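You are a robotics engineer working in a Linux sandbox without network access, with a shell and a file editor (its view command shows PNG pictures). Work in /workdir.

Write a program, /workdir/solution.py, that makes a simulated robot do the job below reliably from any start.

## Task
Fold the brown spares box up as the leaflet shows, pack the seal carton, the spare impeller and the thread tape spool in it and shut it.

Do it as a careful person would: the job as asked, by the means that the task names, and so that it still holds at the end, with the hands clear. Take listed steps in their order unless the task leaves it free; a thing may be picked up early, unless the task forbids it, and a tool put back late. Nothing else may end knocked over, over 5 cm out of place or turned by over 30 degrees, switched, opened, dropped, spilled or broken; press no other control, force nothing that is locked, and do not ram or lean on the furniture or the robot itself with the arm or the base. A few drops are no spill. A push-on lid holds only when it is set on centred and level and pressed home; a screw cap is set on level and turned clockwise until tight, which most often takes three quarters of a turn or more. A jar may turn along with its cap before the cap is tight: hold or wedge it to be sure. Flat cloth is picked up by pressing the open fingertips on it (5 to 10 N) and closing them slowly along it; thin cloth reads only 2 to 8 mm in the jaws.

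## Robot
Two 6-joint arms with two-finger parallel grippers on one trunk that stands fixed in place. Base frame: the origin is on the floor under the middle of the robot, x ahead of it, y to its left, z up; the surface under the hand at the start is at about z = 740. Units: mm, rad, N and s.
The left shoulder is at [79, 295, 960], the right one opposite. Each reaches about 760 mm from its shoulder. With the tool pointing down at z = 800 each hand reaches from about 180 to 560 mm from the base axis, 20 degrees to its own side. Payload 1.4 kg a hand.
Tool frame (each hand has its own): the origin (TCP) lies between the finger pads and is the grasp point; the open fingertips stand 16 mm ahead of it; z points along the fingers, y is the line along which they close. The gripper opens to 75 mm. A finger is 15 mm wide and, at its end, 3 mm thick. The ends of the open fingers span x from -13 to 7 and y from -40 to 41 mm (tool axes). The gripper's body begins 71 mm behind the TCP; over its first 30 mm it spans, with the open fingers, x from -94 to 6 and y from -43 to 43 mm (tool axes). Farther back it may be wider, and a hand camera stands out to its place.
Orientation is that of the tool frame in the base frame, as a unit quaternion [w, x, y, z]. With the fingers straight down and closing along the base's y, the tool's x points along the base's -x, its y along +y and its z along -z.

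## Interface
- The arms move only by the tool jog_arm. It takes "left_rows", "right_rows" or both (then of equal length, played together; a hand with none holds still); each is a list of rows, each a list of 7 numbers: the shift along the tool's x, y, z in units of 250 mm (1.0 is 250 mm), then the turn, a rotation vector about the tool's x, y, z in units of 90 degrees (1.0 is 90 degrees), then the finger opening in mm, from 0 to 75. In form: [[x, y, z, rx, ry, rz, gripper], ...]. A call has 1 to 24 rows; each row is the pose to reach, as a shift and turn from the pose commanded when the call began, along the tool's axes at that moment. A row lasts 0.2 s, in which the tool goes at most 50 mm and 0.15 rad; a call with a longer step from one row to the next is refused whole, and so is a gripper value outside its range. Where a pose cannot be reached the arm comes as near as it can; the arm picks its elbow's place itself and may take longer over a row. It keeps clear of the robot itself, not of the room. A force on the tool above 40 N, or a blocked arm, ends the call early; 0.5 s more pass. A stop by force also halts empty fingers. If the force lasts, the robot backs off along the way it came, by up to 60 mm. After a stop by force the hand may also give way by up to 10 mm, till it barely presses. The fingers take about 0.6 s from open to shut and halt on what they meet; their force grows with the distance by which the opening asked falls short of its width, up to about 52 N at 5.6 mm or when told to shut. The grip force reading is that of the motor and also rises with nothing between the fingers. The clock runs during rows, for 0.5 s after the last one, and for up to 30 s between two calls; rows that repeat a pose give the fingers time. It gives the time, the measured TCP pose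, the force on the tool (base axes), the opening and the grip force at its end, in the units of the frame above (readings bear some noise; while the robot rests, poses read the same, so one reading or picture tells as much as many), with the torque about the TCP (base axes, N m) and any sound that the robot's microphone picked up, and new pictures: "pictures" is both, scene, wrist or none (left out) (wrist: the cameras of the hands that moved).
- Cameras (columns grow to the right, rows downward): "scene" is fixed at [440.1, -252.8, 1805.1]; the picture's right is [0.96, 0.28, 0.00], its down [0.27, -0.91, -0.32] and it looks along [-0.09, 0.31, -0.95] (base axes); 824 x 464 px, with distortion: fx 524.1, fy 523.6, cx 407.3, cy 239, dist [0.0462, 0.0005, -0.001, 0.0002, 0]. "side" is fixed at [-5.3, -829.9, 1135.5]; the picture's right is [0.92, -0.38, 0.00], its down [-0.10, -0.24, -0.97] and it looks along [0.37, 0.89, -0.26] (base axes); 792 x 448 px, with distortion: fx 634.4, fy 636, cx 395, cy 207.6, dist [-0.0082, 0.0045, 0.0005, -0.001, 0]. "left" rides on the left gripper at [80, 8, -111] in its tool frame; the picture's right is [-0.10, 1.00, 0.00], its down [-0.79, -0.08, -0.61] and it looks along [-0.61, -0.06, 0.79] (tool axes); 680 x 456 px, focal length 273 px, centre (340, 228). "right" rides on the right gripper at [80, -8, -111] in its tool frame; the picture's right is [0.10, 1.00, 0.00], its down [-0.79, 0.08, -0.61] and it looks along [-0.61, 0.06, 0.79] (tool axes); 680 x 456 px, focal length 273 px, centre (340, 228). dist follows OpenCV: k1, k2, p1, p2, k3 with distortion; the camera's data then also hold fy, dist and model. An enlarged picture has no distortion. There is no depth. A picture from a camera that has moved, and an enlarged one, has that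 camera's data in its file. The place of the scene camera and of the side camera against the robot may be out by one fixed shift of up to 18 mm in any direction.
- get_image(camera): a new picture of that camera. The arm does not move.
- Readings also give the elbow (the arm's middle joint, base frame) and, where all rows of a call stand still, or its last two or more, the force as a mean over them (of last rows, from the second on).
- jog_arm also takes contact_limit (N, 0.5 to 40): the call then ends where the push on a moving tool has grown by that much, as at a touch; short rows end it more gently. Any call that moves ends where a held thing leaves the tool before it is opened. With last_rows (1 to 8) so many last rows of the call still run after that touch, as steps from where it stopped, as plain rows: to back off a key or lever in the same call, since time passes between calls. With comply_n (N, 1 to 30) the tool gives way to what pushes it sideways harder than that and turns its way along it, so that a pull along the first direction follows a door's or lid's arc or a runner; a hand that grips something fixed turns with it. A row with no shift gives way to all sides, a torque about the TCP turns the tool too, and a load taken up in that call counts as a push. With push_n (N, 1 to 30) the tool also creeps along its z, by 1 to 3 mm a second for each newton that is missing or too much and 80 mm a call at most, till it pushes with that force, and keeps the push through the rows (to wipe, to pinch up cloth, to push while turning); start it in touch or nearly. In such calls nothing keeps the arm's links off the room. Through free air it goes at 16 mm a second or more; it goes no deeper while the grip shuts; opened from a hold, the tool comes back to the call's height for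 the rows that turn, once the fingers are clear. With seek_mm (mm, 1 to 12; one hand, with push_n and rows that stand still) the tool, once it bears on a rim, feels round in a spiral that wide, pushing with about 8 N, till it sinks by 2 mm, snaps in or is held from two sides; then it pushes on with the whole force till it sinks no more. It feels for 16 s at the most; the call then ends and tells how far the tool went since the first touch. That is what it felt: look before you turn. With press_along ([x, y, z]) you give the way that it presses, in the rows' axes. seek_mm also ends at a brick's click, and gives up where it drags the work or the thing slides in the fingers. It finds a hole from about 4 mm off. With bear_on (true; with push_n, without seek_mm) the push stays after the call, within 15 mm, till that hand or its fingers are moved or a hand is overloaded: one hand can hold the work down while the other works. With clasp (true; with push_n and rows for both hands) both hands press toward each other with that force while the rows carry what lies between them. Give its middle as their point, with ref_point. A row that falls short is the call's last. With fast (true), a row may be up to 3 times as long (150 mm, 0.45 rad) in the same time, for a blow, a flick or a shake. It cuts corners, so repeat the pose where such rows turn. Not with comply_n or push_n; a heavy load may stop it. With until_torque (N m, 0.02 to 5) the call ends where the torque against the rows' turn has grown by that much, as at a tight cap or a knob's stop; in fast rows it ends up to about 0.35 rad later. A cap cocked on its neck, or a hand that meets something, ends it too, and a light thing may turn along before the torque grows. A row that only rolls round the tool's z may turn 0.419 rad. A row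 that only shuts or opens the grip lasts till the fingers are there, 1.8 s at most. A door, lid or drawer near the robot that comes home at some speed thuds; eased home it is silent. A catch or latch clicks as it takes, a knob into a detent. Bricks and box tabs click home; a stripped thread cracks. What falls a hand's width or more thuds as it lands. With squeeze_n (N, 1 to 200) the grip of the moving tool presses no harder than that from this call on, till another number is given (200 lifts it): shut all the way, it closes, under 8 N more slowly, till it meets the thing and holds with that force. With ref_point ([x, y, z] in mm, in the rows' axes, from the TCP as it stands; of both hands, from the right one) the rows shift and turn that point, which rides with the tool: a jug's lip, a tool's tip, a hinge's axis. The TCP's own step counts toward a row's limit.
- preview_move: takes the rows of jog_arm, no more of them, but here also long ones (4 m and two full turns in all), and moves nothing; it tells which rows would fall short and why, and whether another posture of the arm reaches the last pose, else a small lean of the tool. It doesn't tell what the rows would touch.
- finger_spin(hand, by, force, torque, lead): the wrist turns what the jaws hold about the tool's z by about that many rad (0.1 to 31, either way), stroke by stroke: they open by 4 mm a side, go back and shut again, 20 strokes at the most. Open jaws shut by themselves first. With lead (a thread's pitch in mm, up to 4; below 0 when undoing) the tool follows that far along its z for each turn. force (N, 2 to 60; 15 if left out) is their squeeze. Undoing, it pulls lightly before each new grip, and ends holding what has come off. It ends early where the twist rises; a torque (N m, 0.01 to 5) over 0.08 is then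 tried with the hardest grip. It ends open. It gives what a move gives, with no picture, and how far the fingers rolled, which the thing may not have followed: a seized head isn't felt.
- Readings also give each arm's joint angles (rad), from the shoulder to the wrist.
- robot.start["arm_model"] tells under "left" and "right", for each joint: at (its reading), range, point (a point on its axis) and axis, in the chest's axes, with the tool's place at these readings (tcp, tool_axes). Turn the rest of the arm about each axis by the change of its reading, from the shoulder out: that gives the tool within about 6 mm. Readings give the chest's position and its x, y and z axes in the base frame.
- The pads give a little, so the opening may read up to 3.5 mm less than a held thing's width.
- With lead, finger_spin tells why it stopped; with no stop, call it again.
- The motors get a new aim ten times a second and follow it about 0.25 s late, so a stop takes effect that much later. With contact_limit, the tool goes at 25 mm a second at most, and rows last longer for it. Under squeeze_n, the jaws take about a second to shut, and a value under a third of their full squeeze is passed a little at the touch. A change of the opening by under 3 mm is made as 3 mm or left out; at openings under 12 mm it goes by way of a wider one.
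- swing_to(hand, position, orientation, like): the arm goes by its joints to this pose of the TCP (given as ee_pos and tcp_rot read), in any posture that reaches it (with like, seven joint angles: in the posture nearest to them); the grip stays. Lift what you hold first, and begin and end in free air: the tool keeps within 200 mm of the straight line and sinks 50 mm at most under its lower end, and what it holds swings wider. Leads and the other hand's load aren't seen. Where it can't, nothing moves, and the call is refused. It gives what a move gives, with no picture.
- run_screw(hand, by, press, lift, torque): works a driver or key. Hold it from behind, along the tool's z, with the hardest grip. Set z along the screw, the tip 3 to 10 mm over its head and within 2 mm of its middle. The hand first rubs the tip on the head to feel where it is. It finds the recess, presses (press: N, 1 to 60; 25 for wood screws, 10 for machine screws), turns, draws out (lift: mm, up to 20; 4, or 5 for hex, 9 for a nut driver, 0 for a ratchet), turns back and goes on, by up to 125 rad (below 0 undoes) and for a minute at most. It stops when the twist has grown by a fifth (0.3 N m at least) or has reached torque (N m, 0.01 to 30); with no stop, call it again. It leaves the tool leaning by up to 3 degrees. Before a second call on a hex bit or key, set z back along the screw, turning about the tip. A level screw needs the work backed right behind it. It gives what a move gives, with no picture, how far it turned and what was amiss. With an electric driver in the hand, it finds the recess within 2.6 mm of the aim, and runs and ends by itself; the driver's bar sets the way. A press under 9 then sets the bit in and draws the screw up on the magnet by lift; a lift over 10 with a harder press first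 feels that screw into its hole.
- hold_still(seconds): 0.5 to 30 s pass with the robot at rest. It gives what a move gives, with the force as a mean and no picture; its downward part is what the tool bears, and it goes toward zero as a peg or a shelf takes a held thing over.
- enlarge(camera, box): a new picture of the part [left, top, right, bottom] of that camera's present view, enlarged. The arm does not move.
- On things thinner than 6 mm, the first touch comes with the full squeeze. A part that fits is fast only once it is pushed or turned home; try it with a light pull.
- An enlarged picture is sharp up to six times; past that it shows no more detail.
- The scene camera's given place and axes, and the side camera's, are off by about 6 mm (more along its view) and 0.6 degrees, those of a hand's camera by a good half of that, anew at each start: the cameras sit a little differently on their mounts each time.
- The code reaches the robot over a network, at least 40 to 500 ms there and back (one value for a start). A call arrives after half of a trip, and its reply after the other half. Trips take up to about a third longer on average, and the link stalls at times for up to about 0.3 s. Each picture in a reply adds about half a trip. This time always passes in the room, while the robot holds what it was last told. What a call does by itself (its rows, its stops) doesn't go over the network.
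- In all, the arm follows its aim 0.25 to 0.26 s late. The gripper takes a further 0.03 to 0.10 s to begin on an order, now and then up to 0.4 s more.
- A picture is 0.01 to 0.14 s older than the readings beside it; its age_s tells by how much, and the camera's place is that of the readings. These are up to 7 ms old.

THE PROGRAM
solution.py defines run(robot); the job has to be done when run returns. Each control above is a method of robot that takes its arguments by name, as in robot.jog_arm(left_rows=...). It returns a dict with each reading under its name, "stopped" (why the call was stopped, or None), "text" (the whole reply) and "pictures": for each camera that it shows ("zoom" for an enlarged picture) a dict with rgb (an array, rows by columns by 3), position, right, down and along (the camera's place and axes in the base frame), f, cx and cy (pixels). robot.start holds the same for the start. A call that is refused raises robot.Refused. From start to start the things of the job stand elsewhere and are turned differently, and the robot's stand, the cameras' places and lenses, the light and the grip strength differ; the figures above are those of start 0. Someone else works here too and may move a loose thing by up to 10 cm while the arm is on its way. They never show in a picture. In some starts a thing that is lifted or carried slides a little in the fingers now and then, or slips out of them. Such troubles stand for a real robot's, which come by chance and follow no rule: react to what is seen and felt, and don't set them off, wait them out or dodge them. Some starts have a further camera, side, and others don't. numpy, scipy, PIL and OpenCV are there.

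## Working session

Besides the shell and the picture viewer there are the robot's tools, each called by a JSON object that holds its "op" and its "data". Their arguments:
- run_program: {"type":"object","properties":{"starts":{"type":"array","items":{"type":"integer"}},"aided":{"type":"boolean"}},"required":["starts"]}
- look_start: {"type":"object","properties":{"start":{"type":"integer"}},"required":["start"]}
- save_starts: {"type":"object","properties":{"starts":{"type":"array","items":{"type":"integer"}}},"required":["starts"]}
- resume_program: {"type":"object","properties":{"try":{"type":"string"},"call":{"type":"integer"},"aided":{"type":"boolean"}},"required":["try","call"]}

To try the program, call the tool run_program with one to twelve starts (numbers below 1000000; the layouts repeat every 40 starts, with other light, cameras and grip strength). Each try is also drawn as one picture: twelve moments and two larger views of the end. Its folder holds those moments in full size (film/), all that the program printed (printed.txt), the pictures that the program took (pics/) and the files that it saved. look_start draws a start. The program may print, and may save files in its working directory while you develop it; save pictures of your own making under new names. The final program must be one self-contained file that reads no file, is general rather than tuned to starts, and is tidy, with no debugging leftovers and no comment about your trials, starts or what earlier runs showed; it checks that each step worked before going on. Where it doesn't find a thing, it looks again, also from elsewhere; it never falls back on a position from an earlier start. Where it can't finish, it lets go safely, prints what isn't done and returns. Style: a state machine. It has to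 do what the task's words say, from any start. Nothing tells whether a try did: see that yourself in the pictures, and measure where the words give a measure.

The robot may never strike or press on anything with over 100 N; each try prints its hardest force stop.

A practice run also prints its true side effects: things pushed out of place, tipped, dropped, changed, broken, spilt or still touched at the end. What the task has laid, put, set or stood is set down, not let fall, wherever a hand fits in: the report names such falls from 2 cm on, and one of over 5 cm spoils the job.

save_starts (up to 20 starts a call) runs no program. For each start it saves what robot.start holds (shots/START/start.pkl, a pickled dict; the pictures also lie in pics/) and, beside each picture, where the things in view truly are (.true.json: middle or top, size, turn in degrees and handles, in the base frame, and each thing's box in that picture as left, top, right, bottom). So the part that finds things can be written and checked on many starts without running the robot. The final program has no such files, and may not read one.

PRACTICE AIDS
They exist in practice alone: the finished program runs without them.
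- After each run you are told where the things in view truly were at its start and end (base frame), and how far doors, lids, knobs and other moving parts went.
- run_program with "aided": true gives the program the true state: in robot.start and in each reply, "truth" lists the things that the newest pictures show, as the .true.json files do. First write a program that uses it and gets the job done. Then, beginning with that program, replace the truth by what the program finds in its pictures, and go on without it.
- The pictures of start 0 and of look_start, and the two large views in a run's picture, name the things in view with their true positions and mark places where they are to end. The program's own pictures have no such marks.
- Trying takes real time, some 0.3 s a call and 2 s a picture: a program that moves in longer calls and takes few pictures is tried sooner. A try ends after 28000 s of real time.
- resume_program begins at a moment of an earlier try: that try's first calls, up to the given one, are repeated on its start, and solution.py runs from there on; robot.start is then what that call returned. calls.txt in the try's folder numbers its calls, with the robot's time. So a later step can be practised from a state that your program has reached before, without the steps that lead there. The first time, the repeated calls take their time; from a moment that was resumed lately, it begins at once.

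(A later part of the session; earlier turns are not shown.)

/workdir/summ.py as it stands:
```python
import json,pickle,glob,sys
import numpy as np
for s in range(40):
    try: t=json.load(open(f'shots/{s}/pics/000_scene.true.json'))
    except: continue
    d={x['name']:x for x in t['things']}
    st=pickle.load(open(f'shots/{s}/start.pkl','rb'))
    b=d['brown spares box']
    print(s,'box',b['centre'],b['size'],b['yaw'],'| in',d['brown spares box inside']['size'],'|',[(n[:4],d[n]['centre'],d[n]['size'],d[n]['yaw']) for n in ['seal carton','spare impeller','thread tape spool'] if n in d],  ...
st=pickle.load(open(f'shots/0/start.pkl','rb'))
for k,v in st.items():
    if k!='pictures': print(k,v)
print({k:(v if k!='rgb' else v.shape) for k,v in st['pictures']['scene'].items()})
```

{"op": "run_program", "data": {"starts": [4], "aided": true}}

```text
start 4: the program ran to its end; ended at 2 s after 6 calls; force stops 0; side effects: none; picture: runs/003_start4/film.png
truly, at the start (base frame, mm): brown spares box middle [525.0, 82.0, 741.0], turned 18.0 degrees; seal carton middle [351.0, -108.0, 752.0], turned 77.0 degrees; brown spares box inside top [525.0, 83.0, 743.0], turned 18.0 degrees; spare impeller middle [495.0, -154.0, 751.0], turned -84.0 degrees; thread tape spool middle [377.0, -282.0, 749.0], turned -39.0 degrees; brown spares box left back ear middle [388.0, 135.0, 741.0], turned to 0.0 degrees (shut 90.0, open 0.0); brown spares box left side middle [417.0, 46.0, 741.0], turned to -0.0 degrees (shut 90.0, open 0.0); brown spares box left lid wing middle [371.0, 227.0, 741.0], turned to 0.0 degrees (shut 90.0, open 0.0); brown spares box left front ear middle [445.0, -42.0, 741.0], turned to -0.0 degrees (shut 90.0, open 0.0);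 brown spares box back wall middle [496.0, 171.0, 741.0], turned to -0.0 degrees (shut 90.0, open 0.0); brown spares box lid middle [469.0, 256.0, 741.0], turned to -0.0 degrees (shut 90.0, open 0.0); brown spares box front wall middle [554.0, -8.0, 741.0], turned to -0.0 degrees (shut 90.0, open 0.0); brown spares box inner wall middle [573.0, -67.0, 741.0], turned to -0.0 degrees (shut 90.0, open 0.0); brown spares box wall top middle [564.0, -38.0, 741.0], turned to -0.0 degrees (shut 90.0, open 0.0); brown spares box lid flap middle [443.0, 336.0, 741.0], turned to -0.0 degrees (shut 90.0, open 0.0); brown spares box right back ear middle [605.0, 205.0, 741.0], turned to 0.0 degrees (shut 90.0, open 0.0)
truly, at the end (base frame, mm): brown spares box middle [525.0, 82.0, 741.0], turned 18.0 degrees; seal carton middle [351.0, -108.0, 752.0], turned 77.0 degrees; brown spares box inside top [525.0, 83.0, 743.0], turned 18.0 degrees; spare impeller middle [495.0, -154.0, 751.0], turned -84.0 degrees; thread tape spool middle [377.0, -282.0, 749.0], turned -39.0 degrees; brown spares box left back ear middle [388.0, 135.0, 741.0], turned to 0.0 degrees (shut 90.0, open 0.0); brown spares box left side middle [417.0, 46.0, 741.0], turned to -0.0 degrees (shut 90.0, open 0.0); brown spares box left lid wing middle [371.0, 227.0, 741.0], turned to 0.0 degrees (shut 90.0, open 0.0); brown spares box left front ear middle [445.0, -42.0, 741.0], turned to -0.0 degrees (shut 90.0, open 0.0); brown spares box back wall middle [496.0, 171.0, 741.0], turned to -0.0 degrees (shut 90.0, open 0.0); brown spares box lid middle [469.0, 256.0, 741.0], turned to -0.0 degrees (shut 90.0, open 0.0); brown spares box front wall middle [554.0, -8.0, 741.0], turned to -0.0 degrees (shut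 90.0, open 0.0); brown spares box inner wall middle [573.0, -67.0, 741.0], turned to -0.0 degrees (shut 90.0, open 0.0); brown spares box wall top middle [564.0, -38.0, 741.0], turned to -0.0 degrees (shut 90.0, open 0.0); brown spares box lid flap middle [443.0, 336.0, 741.0], turned to -0.0 degrees (shut 90.0, open 0.0); brown spares box right back ear middle [605.0, 205.0, 741.0], turned to 0.0 degrees (shut 90.0, open 0.0)
truly, parts that move: brown spares box left back ear turns from 90 (shut) to 0 (open) degrees: 0 at the start, 0 to 0 on the way, 0 at the end; brown spares box left side turns from 90 (shut) to 0 (open) degrees: -0 at the start, -0 to -0 on the way, -0 at the end; brown spares box left lid wing turns from 90 (shut) to 0 (open) degrees: 0 at the start, 0 to 0 on the way, 0 at the end; brown spares box left front ear turns from 90 (shut) to 0 (open) degrees: -0 at the start, -0 to -0 on the way, -0 at the end; brown spares box back wall turns from 90 (shut) to 0 (open) degrees: -0 at the start, -0 to -0 on the way, -0 at the end; brown spares box lid turns from 90 (shut) to 0 (open) degrees: -0 at the start, -0 to -0 on the way, -0 at the end; brown spares box front wall turns from 90 (shut) to 0 (open) degrees: -0 at the start, -0 to -0 on the way, -0 at the end; brown spares box inner wall turns from 90 (shut) to 0 (open) degrees: -0 at the start, -0 to -0 on the way, -0 at the end
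z_all (460, 824, 3) 1075.9
z_a (460, 824, 3) 2008.2
z_b (460, 824, 3) 1999.9
z_c (460, 824, 3) 1998.7
z_box (460, 824, 3) 998.1
z_side (447, 792, 3) 1289.6
['Refused', '__class__', '__delattr__', '__dict__', '__dir__', '__doc__', '__eq__', '__firstlineno__', '__format__', '__ge__', '__getattr__', '__getattribute__', '__getstate__', '__gt__', '__hash__', '__init__', '__init_subclass__', '__le__', '__lt__', '__module__', '__ne__', '__new__', '__reduce__', '__reduce_ex__', '__repr__', '__setattr__', '__sizeof__', '__static_attributes__', '__str__', '__subclasshook__', '__weakref__', '_answer', '_n', 'start']
```

```bash
cd /workdir; ls -R runs/003_start4 | head -60; cat runs/003_start4/calls.txt
```

```text
runs/003_start4:
calls.txt
film
film.png
pics
printed.txt
solution.py
z_a.png
z_all.png
z_b.png
z_box.png
z_c.png
z_side.png

runs/003_start4/film:
00_0s.png
01_0s.png
02_0s.png
03_0s.png
04_0s.png
05_0s.png
06_2s.png
07_2s.png
08_2s.png
09_2s.png
10_2s.png
11_2s.png

runs/003_start4/pics:
000_left.json
000_left.png
000_right.json
000_right.png
000_scene.json
000_scene.png
000_side.json
000_side.png
001_zoom.json
001_zoom.png
002_zoom.json
002_zoom.png
003_zoom.json
003_zoom.png
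004_zoom.json
004_zoom.png
005_zoom.json
005_zoom.png
006_zoom.json
006_zoom.png
1 0.1 s enlarge
2 0.4 s enlarge
3 0.7 s enlarge
4 0.9 s enlarge
5 1.2 s enlarge
6 1.5 s enlarge
```

```bash
cd /workdir; python3 -c "
import cv2,numpy as np
a=cv2.imread('runs/003_start4/z_all.png');b=cv2.imread('runs/003_start4/z_box.png')
c=cv2.imread('runs/003_start4/z_side.png');c=cv2.resize(c,(824,460));d=cv2.imread('runs/003_start4/z_a.png')
cv2.imwrite('m.png',np.vstack([np.hstack([a,b]),np.hstack([c,d])]))"
```

```text
(no output)
```

View /workdir/m.png

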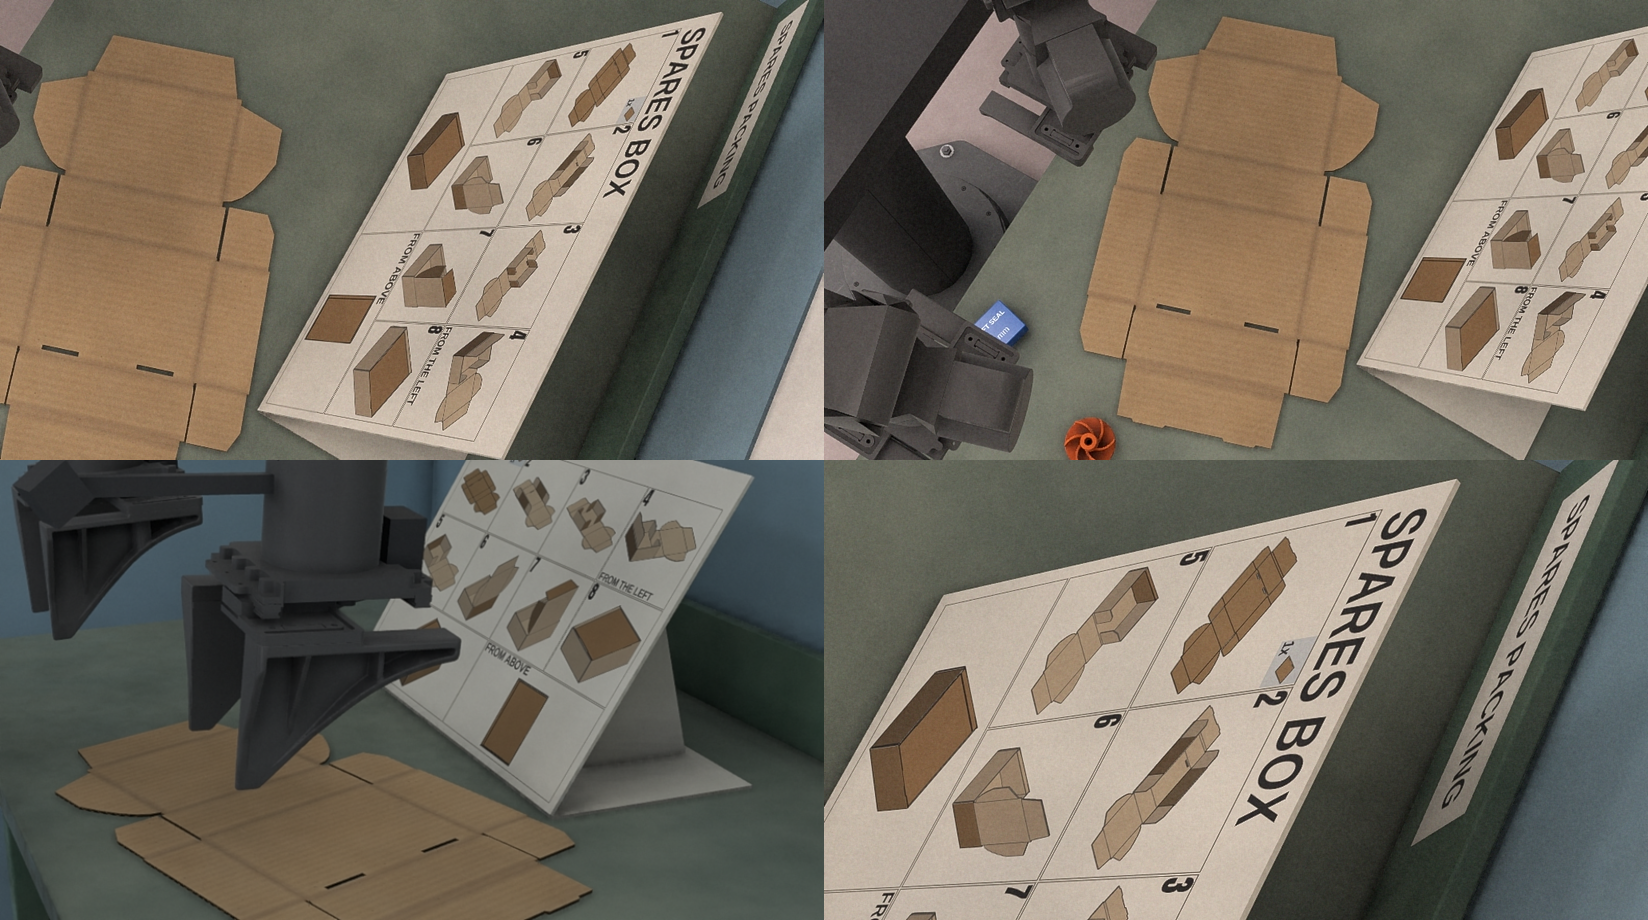

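```bash
cd /workdir; python3 -c "
import cv2,numpy as np
ims=[cv2.resize(cv2.imread(f'shots/{s}/pics/000_side.png'),(396,224)) for s in range(20)]
cv2.imwrite('m.png',np.vstack([np.hstack(ims[i*4:i*4+4]) for i in range(5)]))
import json
for s in range(40):
  for c in ['scene','side','left','right']:
    t=json.load(open(f'shots/{s}/pics/000_{c}.true.json'))
    for x in t['things']:
        if x['name']=='leaflet': print(s,c,x)
"
```

```text
8 scene {'name': 'leaflet', 'centre': [605.0, 262.0, 873.0], 'size': [420.0, 193.0, 265.0], 'yaw': -84.0, 'tilt': 0, 'foot_top_z': [740.0, 1005.0], 'box': [447, -4, 672, 282]}
8 side {'name': 'leaflet', 'centre': [605.0, 262.0, 873.0], 'size': [420.0, 193.0, 265.0], 'yaw': -84.0, 'tilt': 0, 'foot_top_z': [740.0, 1005.0], 'box': [15, -1, 323, 326]}
8 left {'name': 'leaflet', 'centre': [605.0, 262.0, 873.0], 'size': [420.0, 193.0, 265.0], 'yaw': -84.0, 'tilt': 0, 'foot_top_z': [740.0, 1005.0], 'box': [280, 168, 680, 456]}
8 right {'name': 'leaflet', 'centre': [605.0, 262.0, 873.0], 'size': [420.0, 193.0, 265.0], 'yaw': -84.0, 'tilt': 0, 'foot_top_z': [740.0, 1005.0], 'box': [378, 244, 680, 456]}
```

View /workdir/m.png

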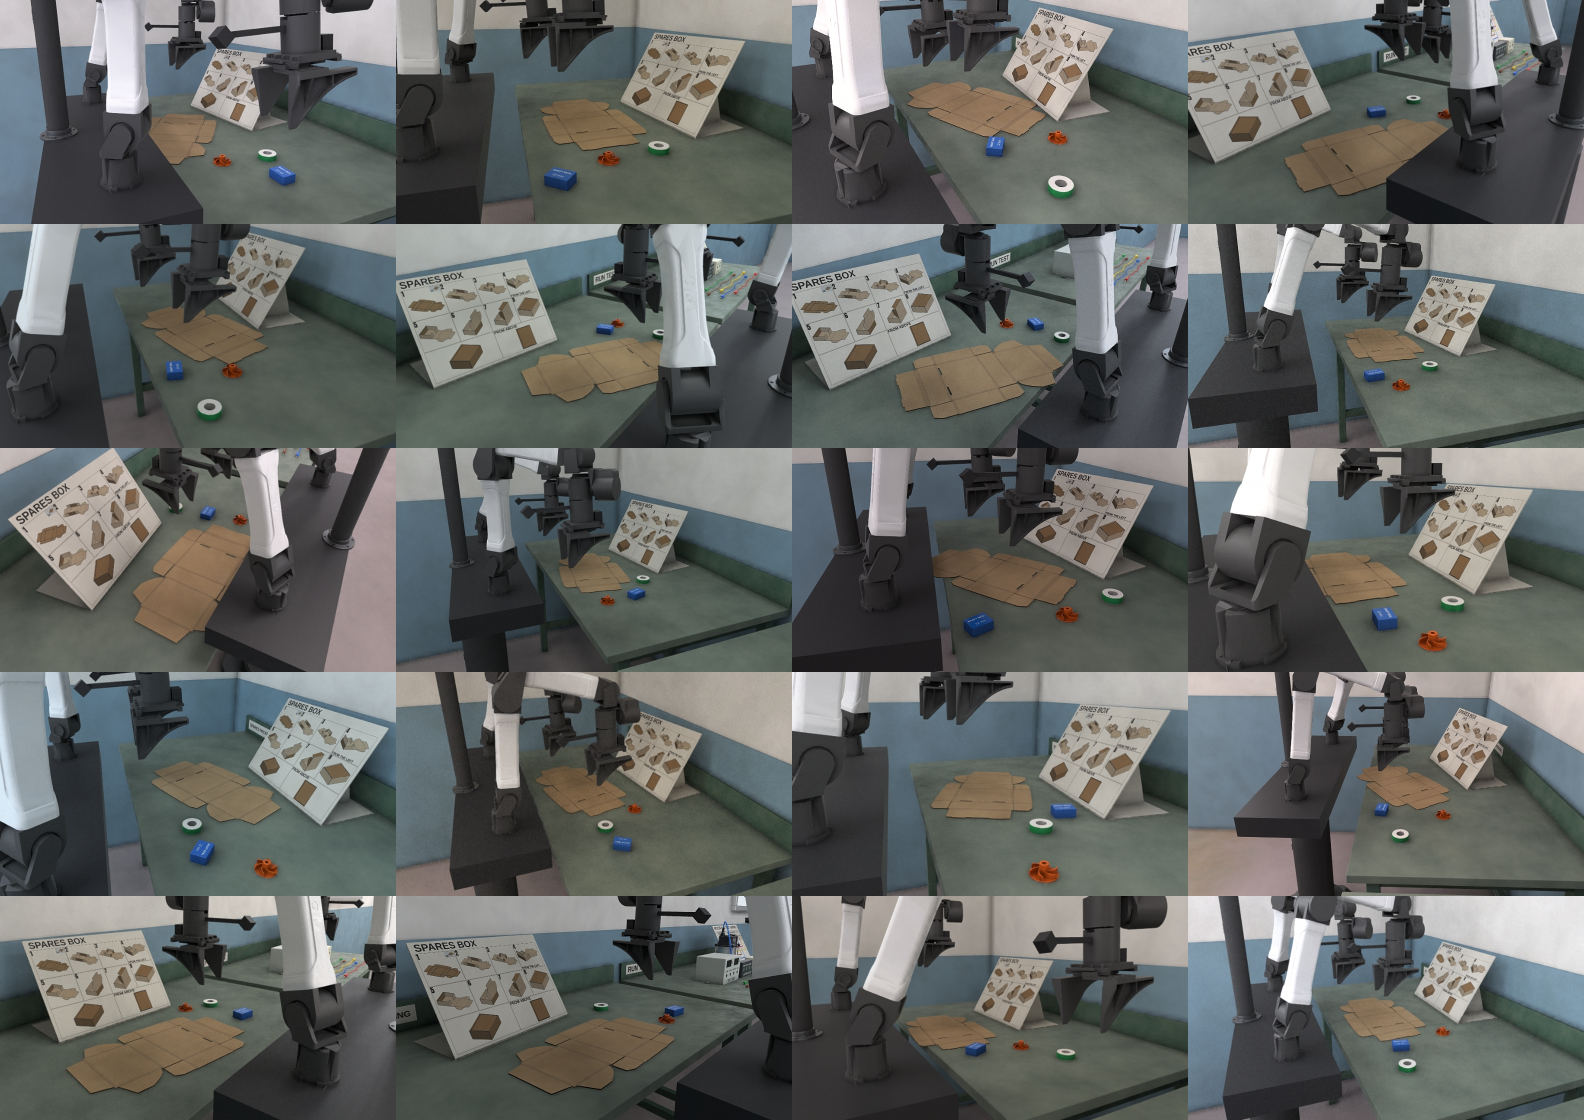

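```bash
cd /workdir; cat > solution.py <<'E'
import numpy as np, cv2
def run(robot):
    def z(cam, box, name):
        r = robot.enlarge(camera=cam, box=box)
        p = r['pictures']['zoom']
        print(name, p['rgb'].shape, p['f'])
        cv2.imwrite(name+'.png', p['rgb'][:, :, ::-1])
    z('side', [50, 105, 182, 180], 'z_a')
    z('side', [160, 95, 292, 170], 'z_b')
    z('side', [75, 160, 207, 235], 'z_c')
    z('side', [185, 145, 317, 220], 'z_d')
    z('side', [130, 200, 320, 290], 'z_e')
    z('side', [120, 240, 500, 410], 'z_f')
E
```

```text
(no output)
```

{"op": "run_program", "data": {"starts": [16], "aided": true}}

```text
start 16: the program ran to its end; ended at 2 s after 6 calls; force stops 0; side effects: none; picture: runs/004_start16/film.png
truly, at the start (base frame, mm): brown spares box middle [467.0, 157.0, 741.0], turned -9.0 degrees; seal carton middle [424.0, -114.0, 752.0], turned -102.0 degrees; brown spares box inside top [468.0, 159.0, 743.0], turned -9.0 degrees; spare impeller middle [623.0, -53.0, 751.0], turned -101.0 degrees; thread tape spool middle [578.0, -142.0, 749.0], turned 11.0 degrees; brown spares box left side middle [355.0, 176.0, 741.0], turned to -0.0 degrees (shut 90.0, open 0.0); brown spares box left back ear middle [370.0, 267.0, 741.0], turned to 0.0 degrees (shut 90.0, open 0.0); brown spares box left front ear middle [340.0, 85.0, 741.0], turned to -0.0 degrees (shut 90.0, open 0.0); brown spares box back wall middle [483.0, 250.0, 741.0], turned to -0.0 degrees (shut 90.0, open 0.0); brown spares box front wall middle [452.0, 64.0, 741.0], turned to -0.0 degrees (shut 90.0, open 0.0); brown spares box wall top middle [447.0, 34.0, 741.0], turned to -0.0 degrees (shut 90.0, open 0.0); brown spares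 box left lid wing middle [397.0, 358.0, 741.0], turned to 0.0 degrees (shut 90.0, open 0.0); brown spares box inner wall middle [442.0, 4.0, 741.0], turned to -0.0 degrees (shut 90.0, open 0.0); brown spares box lid middle [497.0, 338.0, 741.0], turned to -0.0 degrees (shut 90.0, open 0.0); brown spares box right side middle [580.0, 139.0, 741.0], turned to -0.0 degrees (shut 90.0, open 0.0); brown spares box right back ear middle [595.0, 230.0, 741.0], turned to 0.0 degrees (shut 90.0, open 0.0)
truly, at the end (base frame, mm): brown spares box middle [467.0, 157.0, 741.0], turned -9.0 degrees; seal carton middle [424.0, -114.0, 752.0], turned -102.0 degrees; brown spares box inside top [468.0, 159.0, 743.0], turned -9.0 degrees; spare impeller middle [623.0, -53.0, 751.0], turned -101.0 degrees; thread tape spool middle [578.0, -142.0, 749.0], turned 11.0 degrees; brown spares box left side middle [355.0, 176.0, 741.0], turned to -0.0 degrees (shut 90.0, open 0.0); brown spares box left back ear middle [370.0, 267.0, 741.0], turned to 0.0 degrees (shut 90.0, open 0.0); brown spares box left front ear middle [340.0, 85.0, 741.0], turned to -0.0 degrees (shut 90.0, open 0.0); brown spares box back wall middle [483.0, 250.0, 741.0], turned to -0.0 degrees (shut 90.0, open 0.0); brown spares box front wall middle [452.0, 64.0, 741.0], turned to -0.0 degrees (shut 90.0, open 0.0); brown spares box wall top middle [447.0, 34.0, 741.0], turned to -0.0 degrees (shut 90.0, open 0.0); brown spares box left lid wing middle [397.0, 358.0, 741.0], turned to 0.0 degrees (shut 90.0, open 0.0); brown spares box inner wall middle [442.0, 4.0, 741.0], turned to -0.0 degrees (shut 90.0, open 0.0); brown spares box lid middle [497.0, 338.0, 741.0], turned to -0.0 degrees (shut 90.0, open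 0.0); brown spares box right side middle [580.0, 139.0, 741.0], turned to -0.0 degrees (shut 90.0, open 0.0); brown spares box right back ear middle [595.0, 230.0, 741.0], turned to 0.0 degrees (shut 90.0, open 0.0)
truly, parts that move: brown spares box left side turns from 90 (shut) to 0 (open) degrees: -0 at the start, -0 to -0 on the way, -0 at the end; brown spares box left back ear turns from 90 (shut) to 0 (open) degrees: 0 at the start, 0 to 0 on the way, 0 at the end; brown spares box left front ear turns from 90 (shut) to 0 (open) degrees: -0 at the start, -0 to -0 on the way, -0 at the end; brown spares box back wall turns from 90 (shut) to 0 (open) degrees: -0 at the start, -0 to -0 on the way, -0 at the end; brown spares box front wall turns from 90 (shut) to 0 (open) degrees: -0 at the start, -0 to -0 on the way, -0 at the end; brown spares box wall top turns from 90 (shut) to 0 (open) degrees: -0 at the start, -0 to -0 on the way, -0 at the end; brown spares box left lid wing turns from 90 (shut) to 0 (open) degrees: 0 at the start, 0 to 0 on the way, 0 at the end; brown spares box inner wall turns from 90 (shut) to 0 (open) degrees: -0 at the start, -0 to -0 on the way, -0 at the end
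z_a (447, 792, 3) 3717.6
z_b (447, 792, 3) 3717.6
z_c (447, 792, 3) 3721.9
z_d (447, 792, 3) 3721.9
z_e (447, 792, 3) 2598.2
z_f (447, 792, 3) 1298.5
```

```bash
cd /workdir; python3 -c "
import cv2,numpy as np,glob
d=sorted(glob.glob('runs/*start16'))[-1]
I=[cv2.resize(cv2.imread(d+'/z_'+c+'.png'),(924,522),interpolation=cv2.INTER_CUBIC) for c in 'abcdef']
cv2.imwrite('m.png',np.vstack([np.hstack(I[i:i+2]) for i in (0,2,4)]))"
```

```text
(no output)
```

View /workdir/m.png

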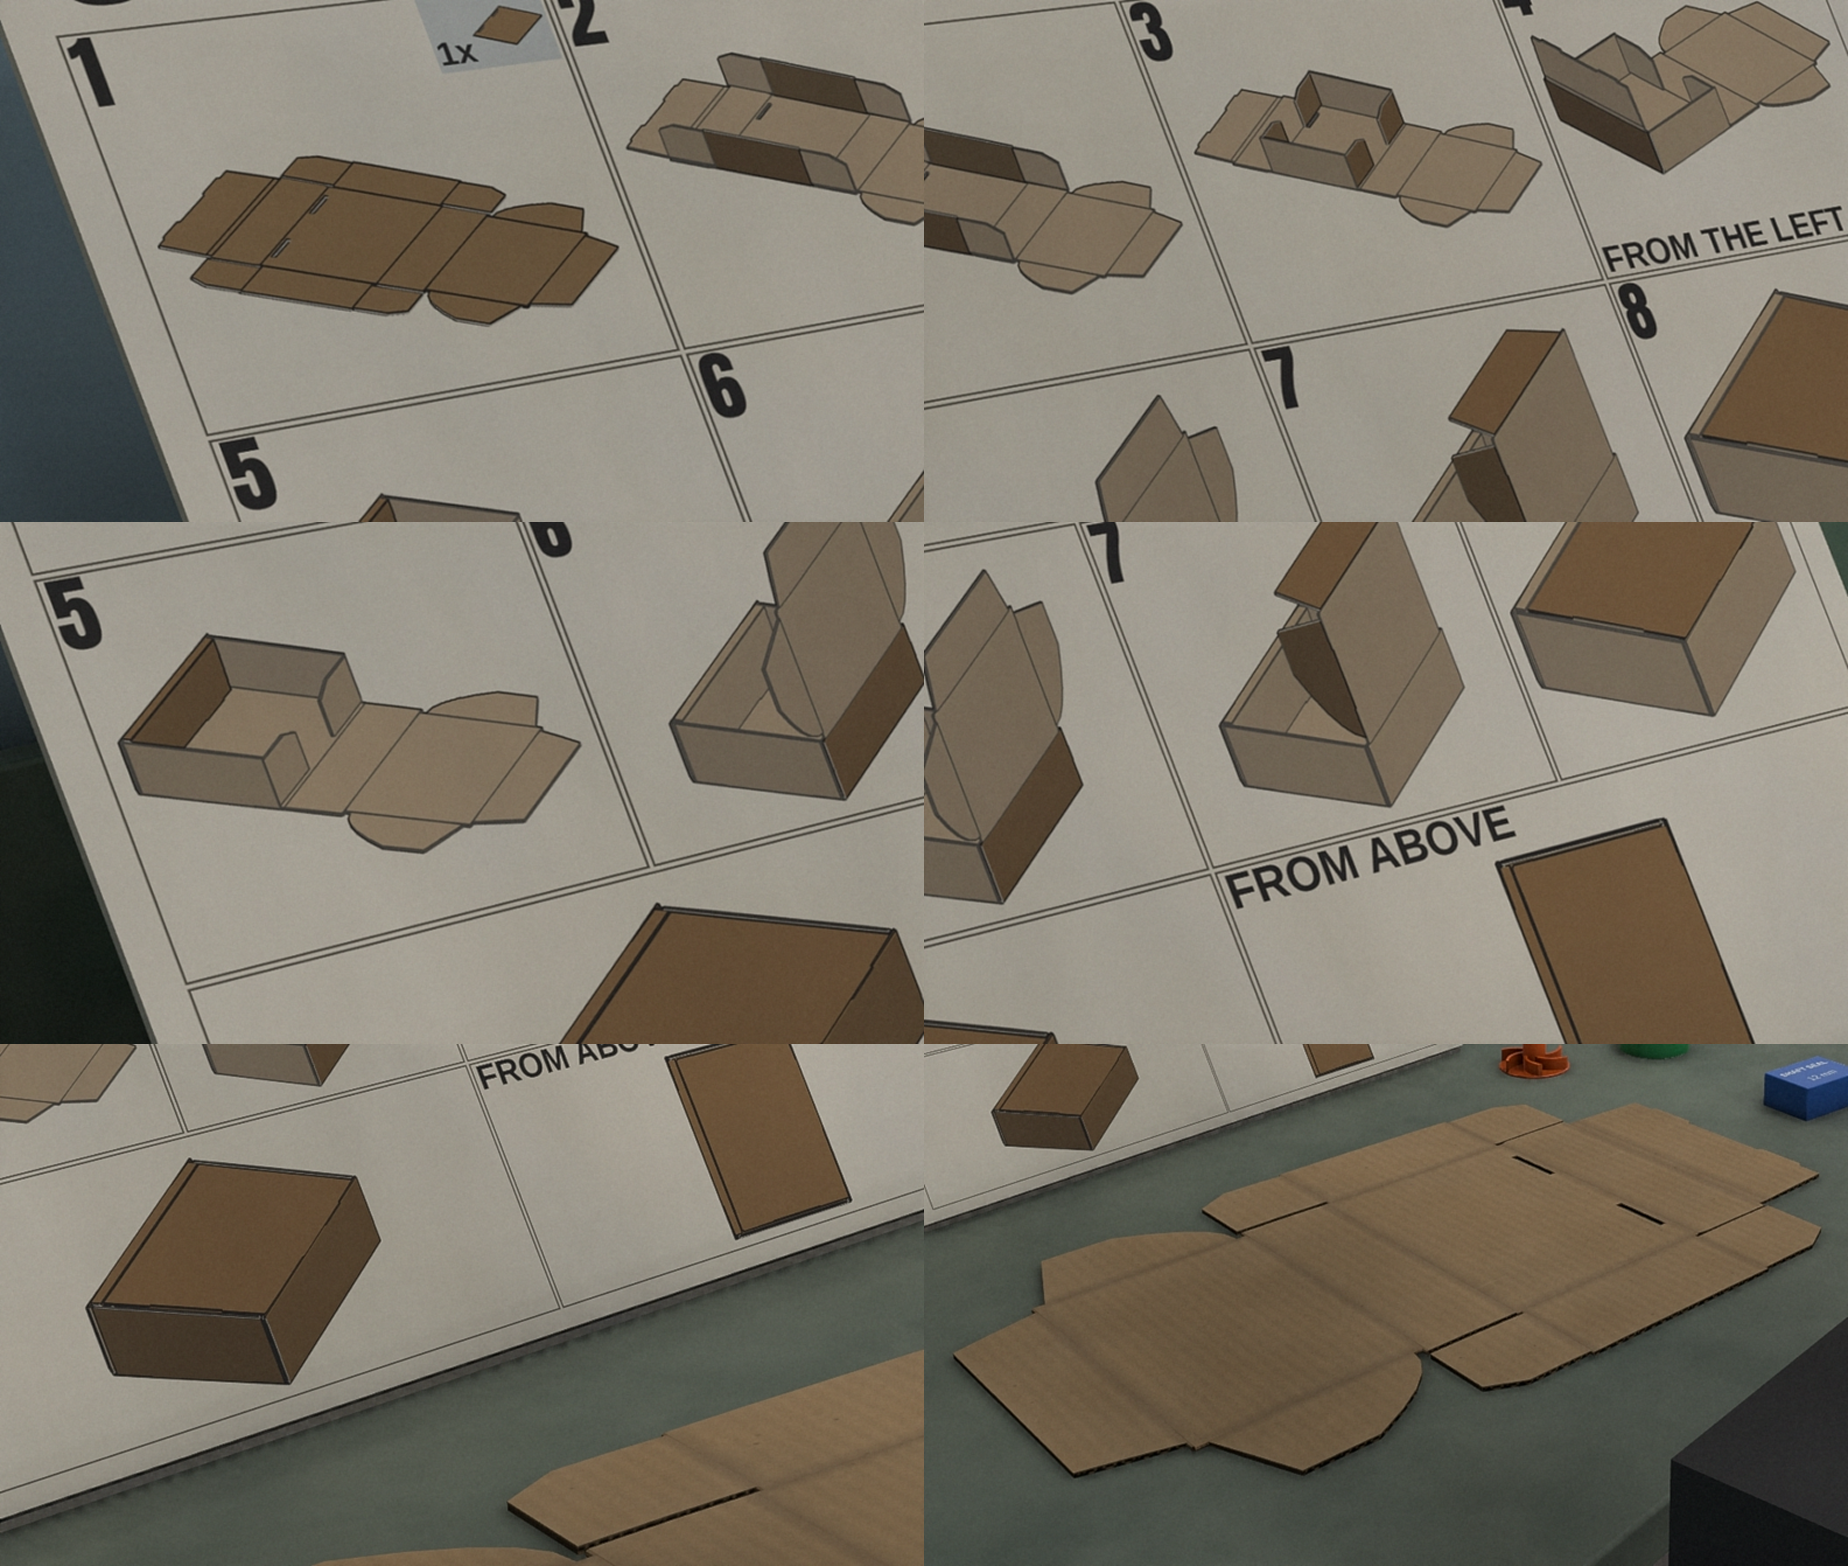

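```bash
cd /workdir; cat > geo.py <<'E'
import json,numpy as np,collections
acc=collections.defaultdict(lambda: collections.defaultdict(list))
for s in range(40):
    d={}
    for c in ['scene','side','left','right']:
        for x in json.load(open(f'shots/{s}/pics/000_{c}.true.json'))['things']: d[x['name']]=x
    b=d['brown spares box']
    # refine yaw
    if 'brown spares box lid' in d and 'brown spares box inner wall' in d:
        v=np.array(d['brown spares box lid']['centre'])-d['brown spares box inner wall']['centre']
        yaw=np.arctan2(v[1],v[0])-np.pi/2
    else: continue
    R=np.array([[np.cos(yaw),-np.sin(yaw),0],[np.sin(yaw),np.cos(yaw),0],[0,0,1]])
    c=np.array(b['centre']);c[2]=740
    for n,x in d.items():
        for k in ['centre','pivot','top']:
            if k in x and n.startswith('brown'): acc[n][k].append(R.T@(np.array(x[k])-c))
        if 'handles' in x: acc[n]['h'].append(R.T@(np.array(x['handles'][0])-c))
        if 'axis' in x: acc[n]['axis'].append(R.T@np.array(x['axis']))
for n in acc:
    print(n[17:],{k:(np.round(np.mean(v,0),1).tolist()) for k,v in acc[n].items()},len(acc[n].get('centre',[])), np.round(np.std(acc[n].get('centre',[[0]]),0),1))
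E
python3 geo.py; cat runs/004_start16/pics/006_zoom.json
```

```text
 {'centre': [0.0, 0.0, 1.0]} 31 [0. 0. 0.]
inside {'top': [0.0, 1.9, 3.0]} 0 [0.]
back wall {'centre': [0.0, 94.4, 1.0], 'pivot': [0.1, 66.8, 1.0], 'axis': [1.0, -0.0, 0.0]} 31 [0.4 0.4 0.2]
right side {'centre': [114.2, 0.3, 1.0], 'pivot': [86.6, 0.2, 1.0], 'axis': [-0.0, -1.0, 0.0]} 25 [0.3 0.4 0. ]
front wall {'centre': [0.0, -94.1, 1.0], 'pivot': [0.1, -66.4, 1.0], 'axis': [-1.0, 0.0, 0.0]} 31 [0.4 0.3 0. ]
left side {'centre': [-114.1, 0.1, 1.0], 'pivot': [-86.4, 0.1, 1.0], 'axis': [0.0, 1.0, 0.0]} 30 [0.4 0.5 0. ]
right back ear {'centre': [114.0, 92.7, 1.0], 'pivot': [114.8, 63.4, 1.0], 'h': [109.8, 115.4, 1.0], 'axis': [1.0, -0.0, 0.0]} 22 [0.5 0.4 0. ]
left back ear {'centre': [-113.9, 92.7, 1.0], 'pivot': [-114.6, 63.2, 1.0], 'h': [-103.1, 115.3, 1.0], 'axis': [1.0, 0.0, 0.0]} 25 [0.4 0.2 0.2]
wall top {'centre': [0.1, -124.9, 1.0], 'pivot': [0.0, -121.4, 1.0], 'axis': [-1.0, 0.0, 0.0]} 31 [0.4 0.4 0. ]
lid {'centre': [0.1, 183.5, 1.0], 'pivot': [0.1, 121.7, 1.0], 'axis': [1.0, -0.0, 0.0]} 31 [0.4 0.4 0.2]
right front ear {'centre': [113.9, -92.4, 1.0], 'pivot': [114.7, -63.2, 1.0], 'h': [109.9, -115.0, 1.0], 'axis': [-1.0, 0.0, 0.0]} 20 [0.4 0.4 0. ]
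left front ear {'centre': [-114.0, -92.4, 1.0], 'pivot': [-114.7, -63.1, 1.0], 'h': [-103.1, -115.1, 1.0], 'axis': [-1.0, -0.0, 0.0]} 24 [0.4 0.5 0. ]
inner wall {'centre': [0.1, -155.4, 1.0], 'pivot': [0.1, -128.3, 1.0], 'h': [0.1, -174.5, 1.0], 'axis': [-1.0, 0.0, 0.0]} 31 [0.4 0.4 0. ]
left lid wing {'centre': [-102.3, 186.3, 1.0], 'pivot': [-82.0, 183.5, 1.0], 'h': [-120.9, 199.9, 1.0], 'axis': [-0.0, 1.0, 0.0]} 20 [0.5 0.5 0.2]
lid flap {'centre': [0.0, 267.7, 1.0], 'pivot': [-0.2, 244.7, 1.0], 'h': [-0.2, 283.6, 1.0], 'axis': [1.0, -0.0, 0.0]} 10 [0.5 0.4 0. ]
right lid wing {'centre': [102.6, 186.3, 1.0], 'pivot': [82.0, 183.6, 1.0], 'h': [121.1, 199.9, 1.0], 'axis': [-0.0, -1.0, 0.0]} 9 [0.5 0.4 0. ]
{"position": [-56.7, 745.4, 1115.6], "right": [-0.7922, -0.6103, 0.0], "down": [-0.1955, 0.2538, -0.9473], "along": [0.5781, -0.7504, -0.3203], "f": 1298.5, "cx": 572.8, "cy": -20.6, "age_s": 0.115}
```

```bash
cd /workdir; cat > rect.py <<'E'
import json,numpy as np,cv2
cam=json.load(open('runs/003_start4/pics/005_zoom.json')); im=cv2.imread('runs/003_start4/pics/005_zoom.png')
yaw=np.radians(18.0); c=np.array([525,82,743.])
S=3.6
xs=np.arange(-170,170,1/S); ys=np.arange(310,-210,-1/S)
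X,Y=np.meshgrid(xs,ys)
def rect(yaw,c):
    P=np.stack([c[0]+np.cos(yaw)*X-np.sin(yaw)*Y,c[1]+np.sin(yaw)*X+np.cos(yaw)*Y,0*X+c[2]],-1)-cam['position']
    z=P@cam['along'];u=cam['cx']+cam['f']*(P@cam['right'])/z;v=cam['cy']+cam['f']*(P@cam['down'])/z
    return cv2.remap(im,u.astype('f4'),v.astype('f4'),cv2.INTER_CUBIC)
r=rect(yaw,c)
m=(r[...,2].astype(int)-r[...,0]>45)&(r[...,2].astype(int)-r[...,1]>20)&(r[...,1]>80)
cs,_=cv2.findContours(m.astype('u1'),cv2.RETR_CCOMP,cv2.CHAIN_APPROX_NONE)
cs=sorted(cs,key=cv2.contourArea)[::-1]
for k in cs[:3]:
    a=cv2.approxPolyDP(k,4,True)[:,0]
    print([(round(xs[p[0]],1).item(),round(ys[p[1]],1).item()) for p in a])
for x in range(-150,151,50): cv2.line(r,(int((x+170)*S),0),(int((x+170)*S),20),(255,255,255)); cv2.putText(r,str(x),(int((x+170)*S),35),0,.5,(255,255,255))
for y in range(-200,301,50): cv2.line(r,(0,int((310-y)*S)),(20,int((310-y)*S)),(255,255,255)); cv2.putText(r,str(y),(22,int((310-y)*S)),0,.5,(255,255,255))
cv2.imwrite('m.png',cv2.resize(r,None,fx=.65,fy=.65,interpolation=cv2.INTER_AREA))
E
python3 rect.py
```

```text
[(-60.8, 293.1), (-72.2, 249.2), (-74.4, 246.7), (-78.3, 245.8), (-78.3, 241.4), (-81.9, 238.1), (-122.5, 223.1), (-124.7, 220.0), (-124.7, 181.9), (-107.5, 150.8), (-96.4, 138.6), (-89.2, 133.6), (-79.2, 131.4), (-77.8, 128.9), (-78.3, 125.0), (-81.9, 122.8), (-82.5, 119.2), (-81.9, 68.6), (-84.4, 65.3), (-87.2, 67.2), (-86.7, 115.8), (-88.3, 124.7), (-124.4, 125.3), (-129.7, 117.8), (-135.3, 105.0), (-135.0, 67.5), (-137.2, 61.4), (-137.5, -44.7), (-137.2, -58.3), (-135.0, -64.4), (-135.0, -100.6), (-125.6, -119.4), (-86.7, -119.2), (-86.4, -63.3), (-85.0, -61.1), (-83.1, -63.3), (-84.7, -72.2), (-84.4, -118.1), (-80.8, -119.7), (-79.7, -122.5), (-76.7, -177.5), (-63.3, -177.8), (-58.1, -181.1),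 (-31.4, -181.1), (-25.6, -177.8), (-9.7, -177.5), (32.5, -178.1), (35.6, -180.8), (63.1, -181.1), (68.3, -178.1), (81.9, -177.8), (85.6, -121.4), (90.6, -118.3), (89.4, -61.7), (91.7, -61.1), (92.5, -62.5), (92.2, -119.2), (129.7, -120.3), (132.2, -118.6), (141.4, -99.7), (141.4, -62.2), (143.6, -56.4), (143.9, 58.3), (141.7, 68.1), (141.1, 107.2), (131.7, 125.0), (94.2, 125.0), (92.8, 118.3), (93.1, 67.2), (90.6, 65.6), (88.6, 68.6), (89.2, 120.3), (88.3, 123.6), (84.7, 125.8), (85.8, 131.1), (94.4, 133.1), (101.7, 137.2), (111.9, 148.1), (129.2, 176.9), (131.4, 182.8), (131.4, 220.8), (86.1, 239.7), (85.3, 245.6), (78.6, 249.2), (72.8, 276.7), (66.9, 293.3)]
[(31.7, -56.9), (33.9, -54.7), (66.7, -54.7), (68.6, -55.6), (68.9, -58.9), (67.8, -60.3), (61.1, -60.6), (33.9, -60.3)]
[(-62.8, -56.1), (-60.6, -54.7), (-26.1, -55.6), (-25.6, -58.3), (-28.3, -60.3), (-60.8, -60.3), (-62.8, -59.2)]
```

View /workdir/m.png

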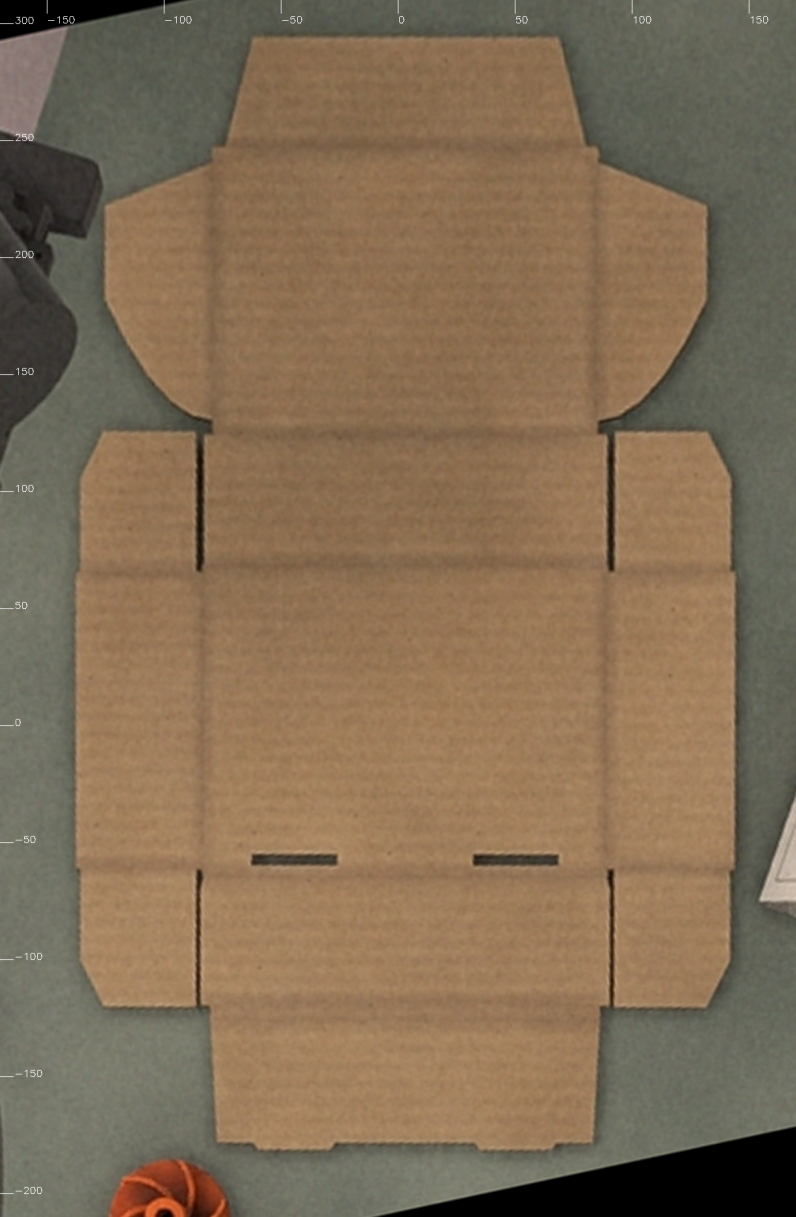

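```bash
cd /workdir
cat > kin.py <<'E'
import numpy as np
from scipy.spatial.transform import Rotation as Rot
def rv(v): return Rot.from_rotvec(v).as_matrix()
def logr(R): return Rot.from_matrix(R).as_rotvec()
def q2R(q): return Rot.from_quat([q[1],q[2],q[3],q[0]]).as_matrix()
def R2q(R):
    q=Rot.from_matrix(R).as_quat(); return [q[3],q[0],q[1],q[2]]
def axrot(a,t):
    x,y,z=a; c,s=np.cos(t),np.sin(t); C=1-c
    return np.array([[c+x*x*C,x*y*C-z*s,x*z*C+y*s],[y*x*C+z*s,c+y*y*C,y*z*C-x*s],[z*x*C-y*s,z*y*C+x*s,c+z*z*C]])
IDX=[0,1,3,4,5,6]
class Kin:
    def __init__(s,start,h):
        m=start['arm_model'][h]; c=np.array(start['chest position'])
        s.q0=np.array(m['at'])[IDX]; s.rng=np.array(m['range'])[IDX]
        s.P=np.array(m['point'])[IDX]+c; s.A=np.array(m['axis'])[IDX]; s.A/=np.linalg.norm(s.A,axis=1)[:,None]
        s.p0=np.array(m['tcp'])+c; s.R0=Rot.from_matrix(np.array(m['tool_axes']).T).as_matrix()
    def fk(s,q,full=False):
        R=np.eye(3);t=np.zeros(3);P=[];A=[]
        for i in range(6):
            P.append(R@s.P[i]+t);A.append(R@s.A[i])
            Ri=axrot(s.A[i],q[i]-s.q0[i]); t=t+R@(s.P[i]-Ri@s.P[i]); R=R@Ri
        p=R@s.p0+t;R=R@s.R0
        if full: return p,R,np.array(P),np.array(A)
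        return p,R
    def jac(s,q):
        p,R,P,A=s.fk(q,True)
        return np.vstack([np.cross(A,p-P).T,A.T])
    def ik(s,p,R,q=None,it=60):
        q=s.q0.copy() if q is None else np.array(q,float)
        W=np.array([1,1,1,200,200,200.])
        for _ in range(it):
            pp,RR,P,A=s.fk(q,True)
            e=np.r_[p-pp,logr(R@RR.T)]*W
            if np.linalg.norm(e)<0.05: break
            J=np.vstack([np.cross(A,pp-P).T,A.T])*W[:,None]
            d=np.linalg.solve(J.T@J+25*np.eye(6),J.T@e)
            d*=min(1,0.4/np.abs(d).max())
            q=np.clip(q+d,s.rng[:,0],s.rng[:,1])
        return q,np.linalg.norm(e)
E
cat > solution.py <<'E'
import sys; sys.path.insert(0,'/workdir')
import numpy as np, cv2, time, os
print(os.getcwd(), os.listdir('.'), os.path.exists('/workdir/kin.py'))
from scipy.spatial.transform import Rotation as Rot
def run(robot):
    def z(cam, box, name):
        r = robot.enlarge(camera=cam, box=box)
        p = r['pictures']['zoom']
        cv2.imwrite(name+'.png', p['rgb'][:, :, ::-1])
    t=time.time()
    r=robot.jog_arm(left_rows=[[0,0,0.02*i,0,0,0,75] for i in range(1,11)])
    print(r['text'], time.time()-t); print([k for k in r])
    r=robot.jog_arm(left_rows=[[0,0,0,0,0,0,0] for i in range(1,5)])
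    print(r['text'], time.time()-t)
    r=robot.hold_still(seconds=5)
    print(r['text'], time.time()-t)
    r=robot.preview_move(left_rows=[[0,0,0.5,0,0,0,0],[-2,0,0.5,0,0,0,0]])
    print(r['text'], time.time()-t)
    z('side', [320, 0, 500, 160], 'z_a')
    print(time.time()-t)
    r=robot.get_image(camera='left'); print(time.time()-t)
    r=robot.jog_arm(left_rows=[[0,0,0.04*i,0,0,0,0] for i in range(1,25)],contact_limit=8,pictures='both')
    print(r['text'], time.time()-t)
    for i in range(3):
        r=robot.jog_arm(left_rows=[[0,0,0,0,0,0,0]]*3)
        print(r['left_ee_pos'],r['left_wrist_force'])
    r=robot.jog_arm(left_rows=[[0,0,-0.02*i,0,0,0,0] for i in range(1,11)])
    print(r['left_ee_pos'],r['left_wrist_force'])
E
```

```text
(no output)
```

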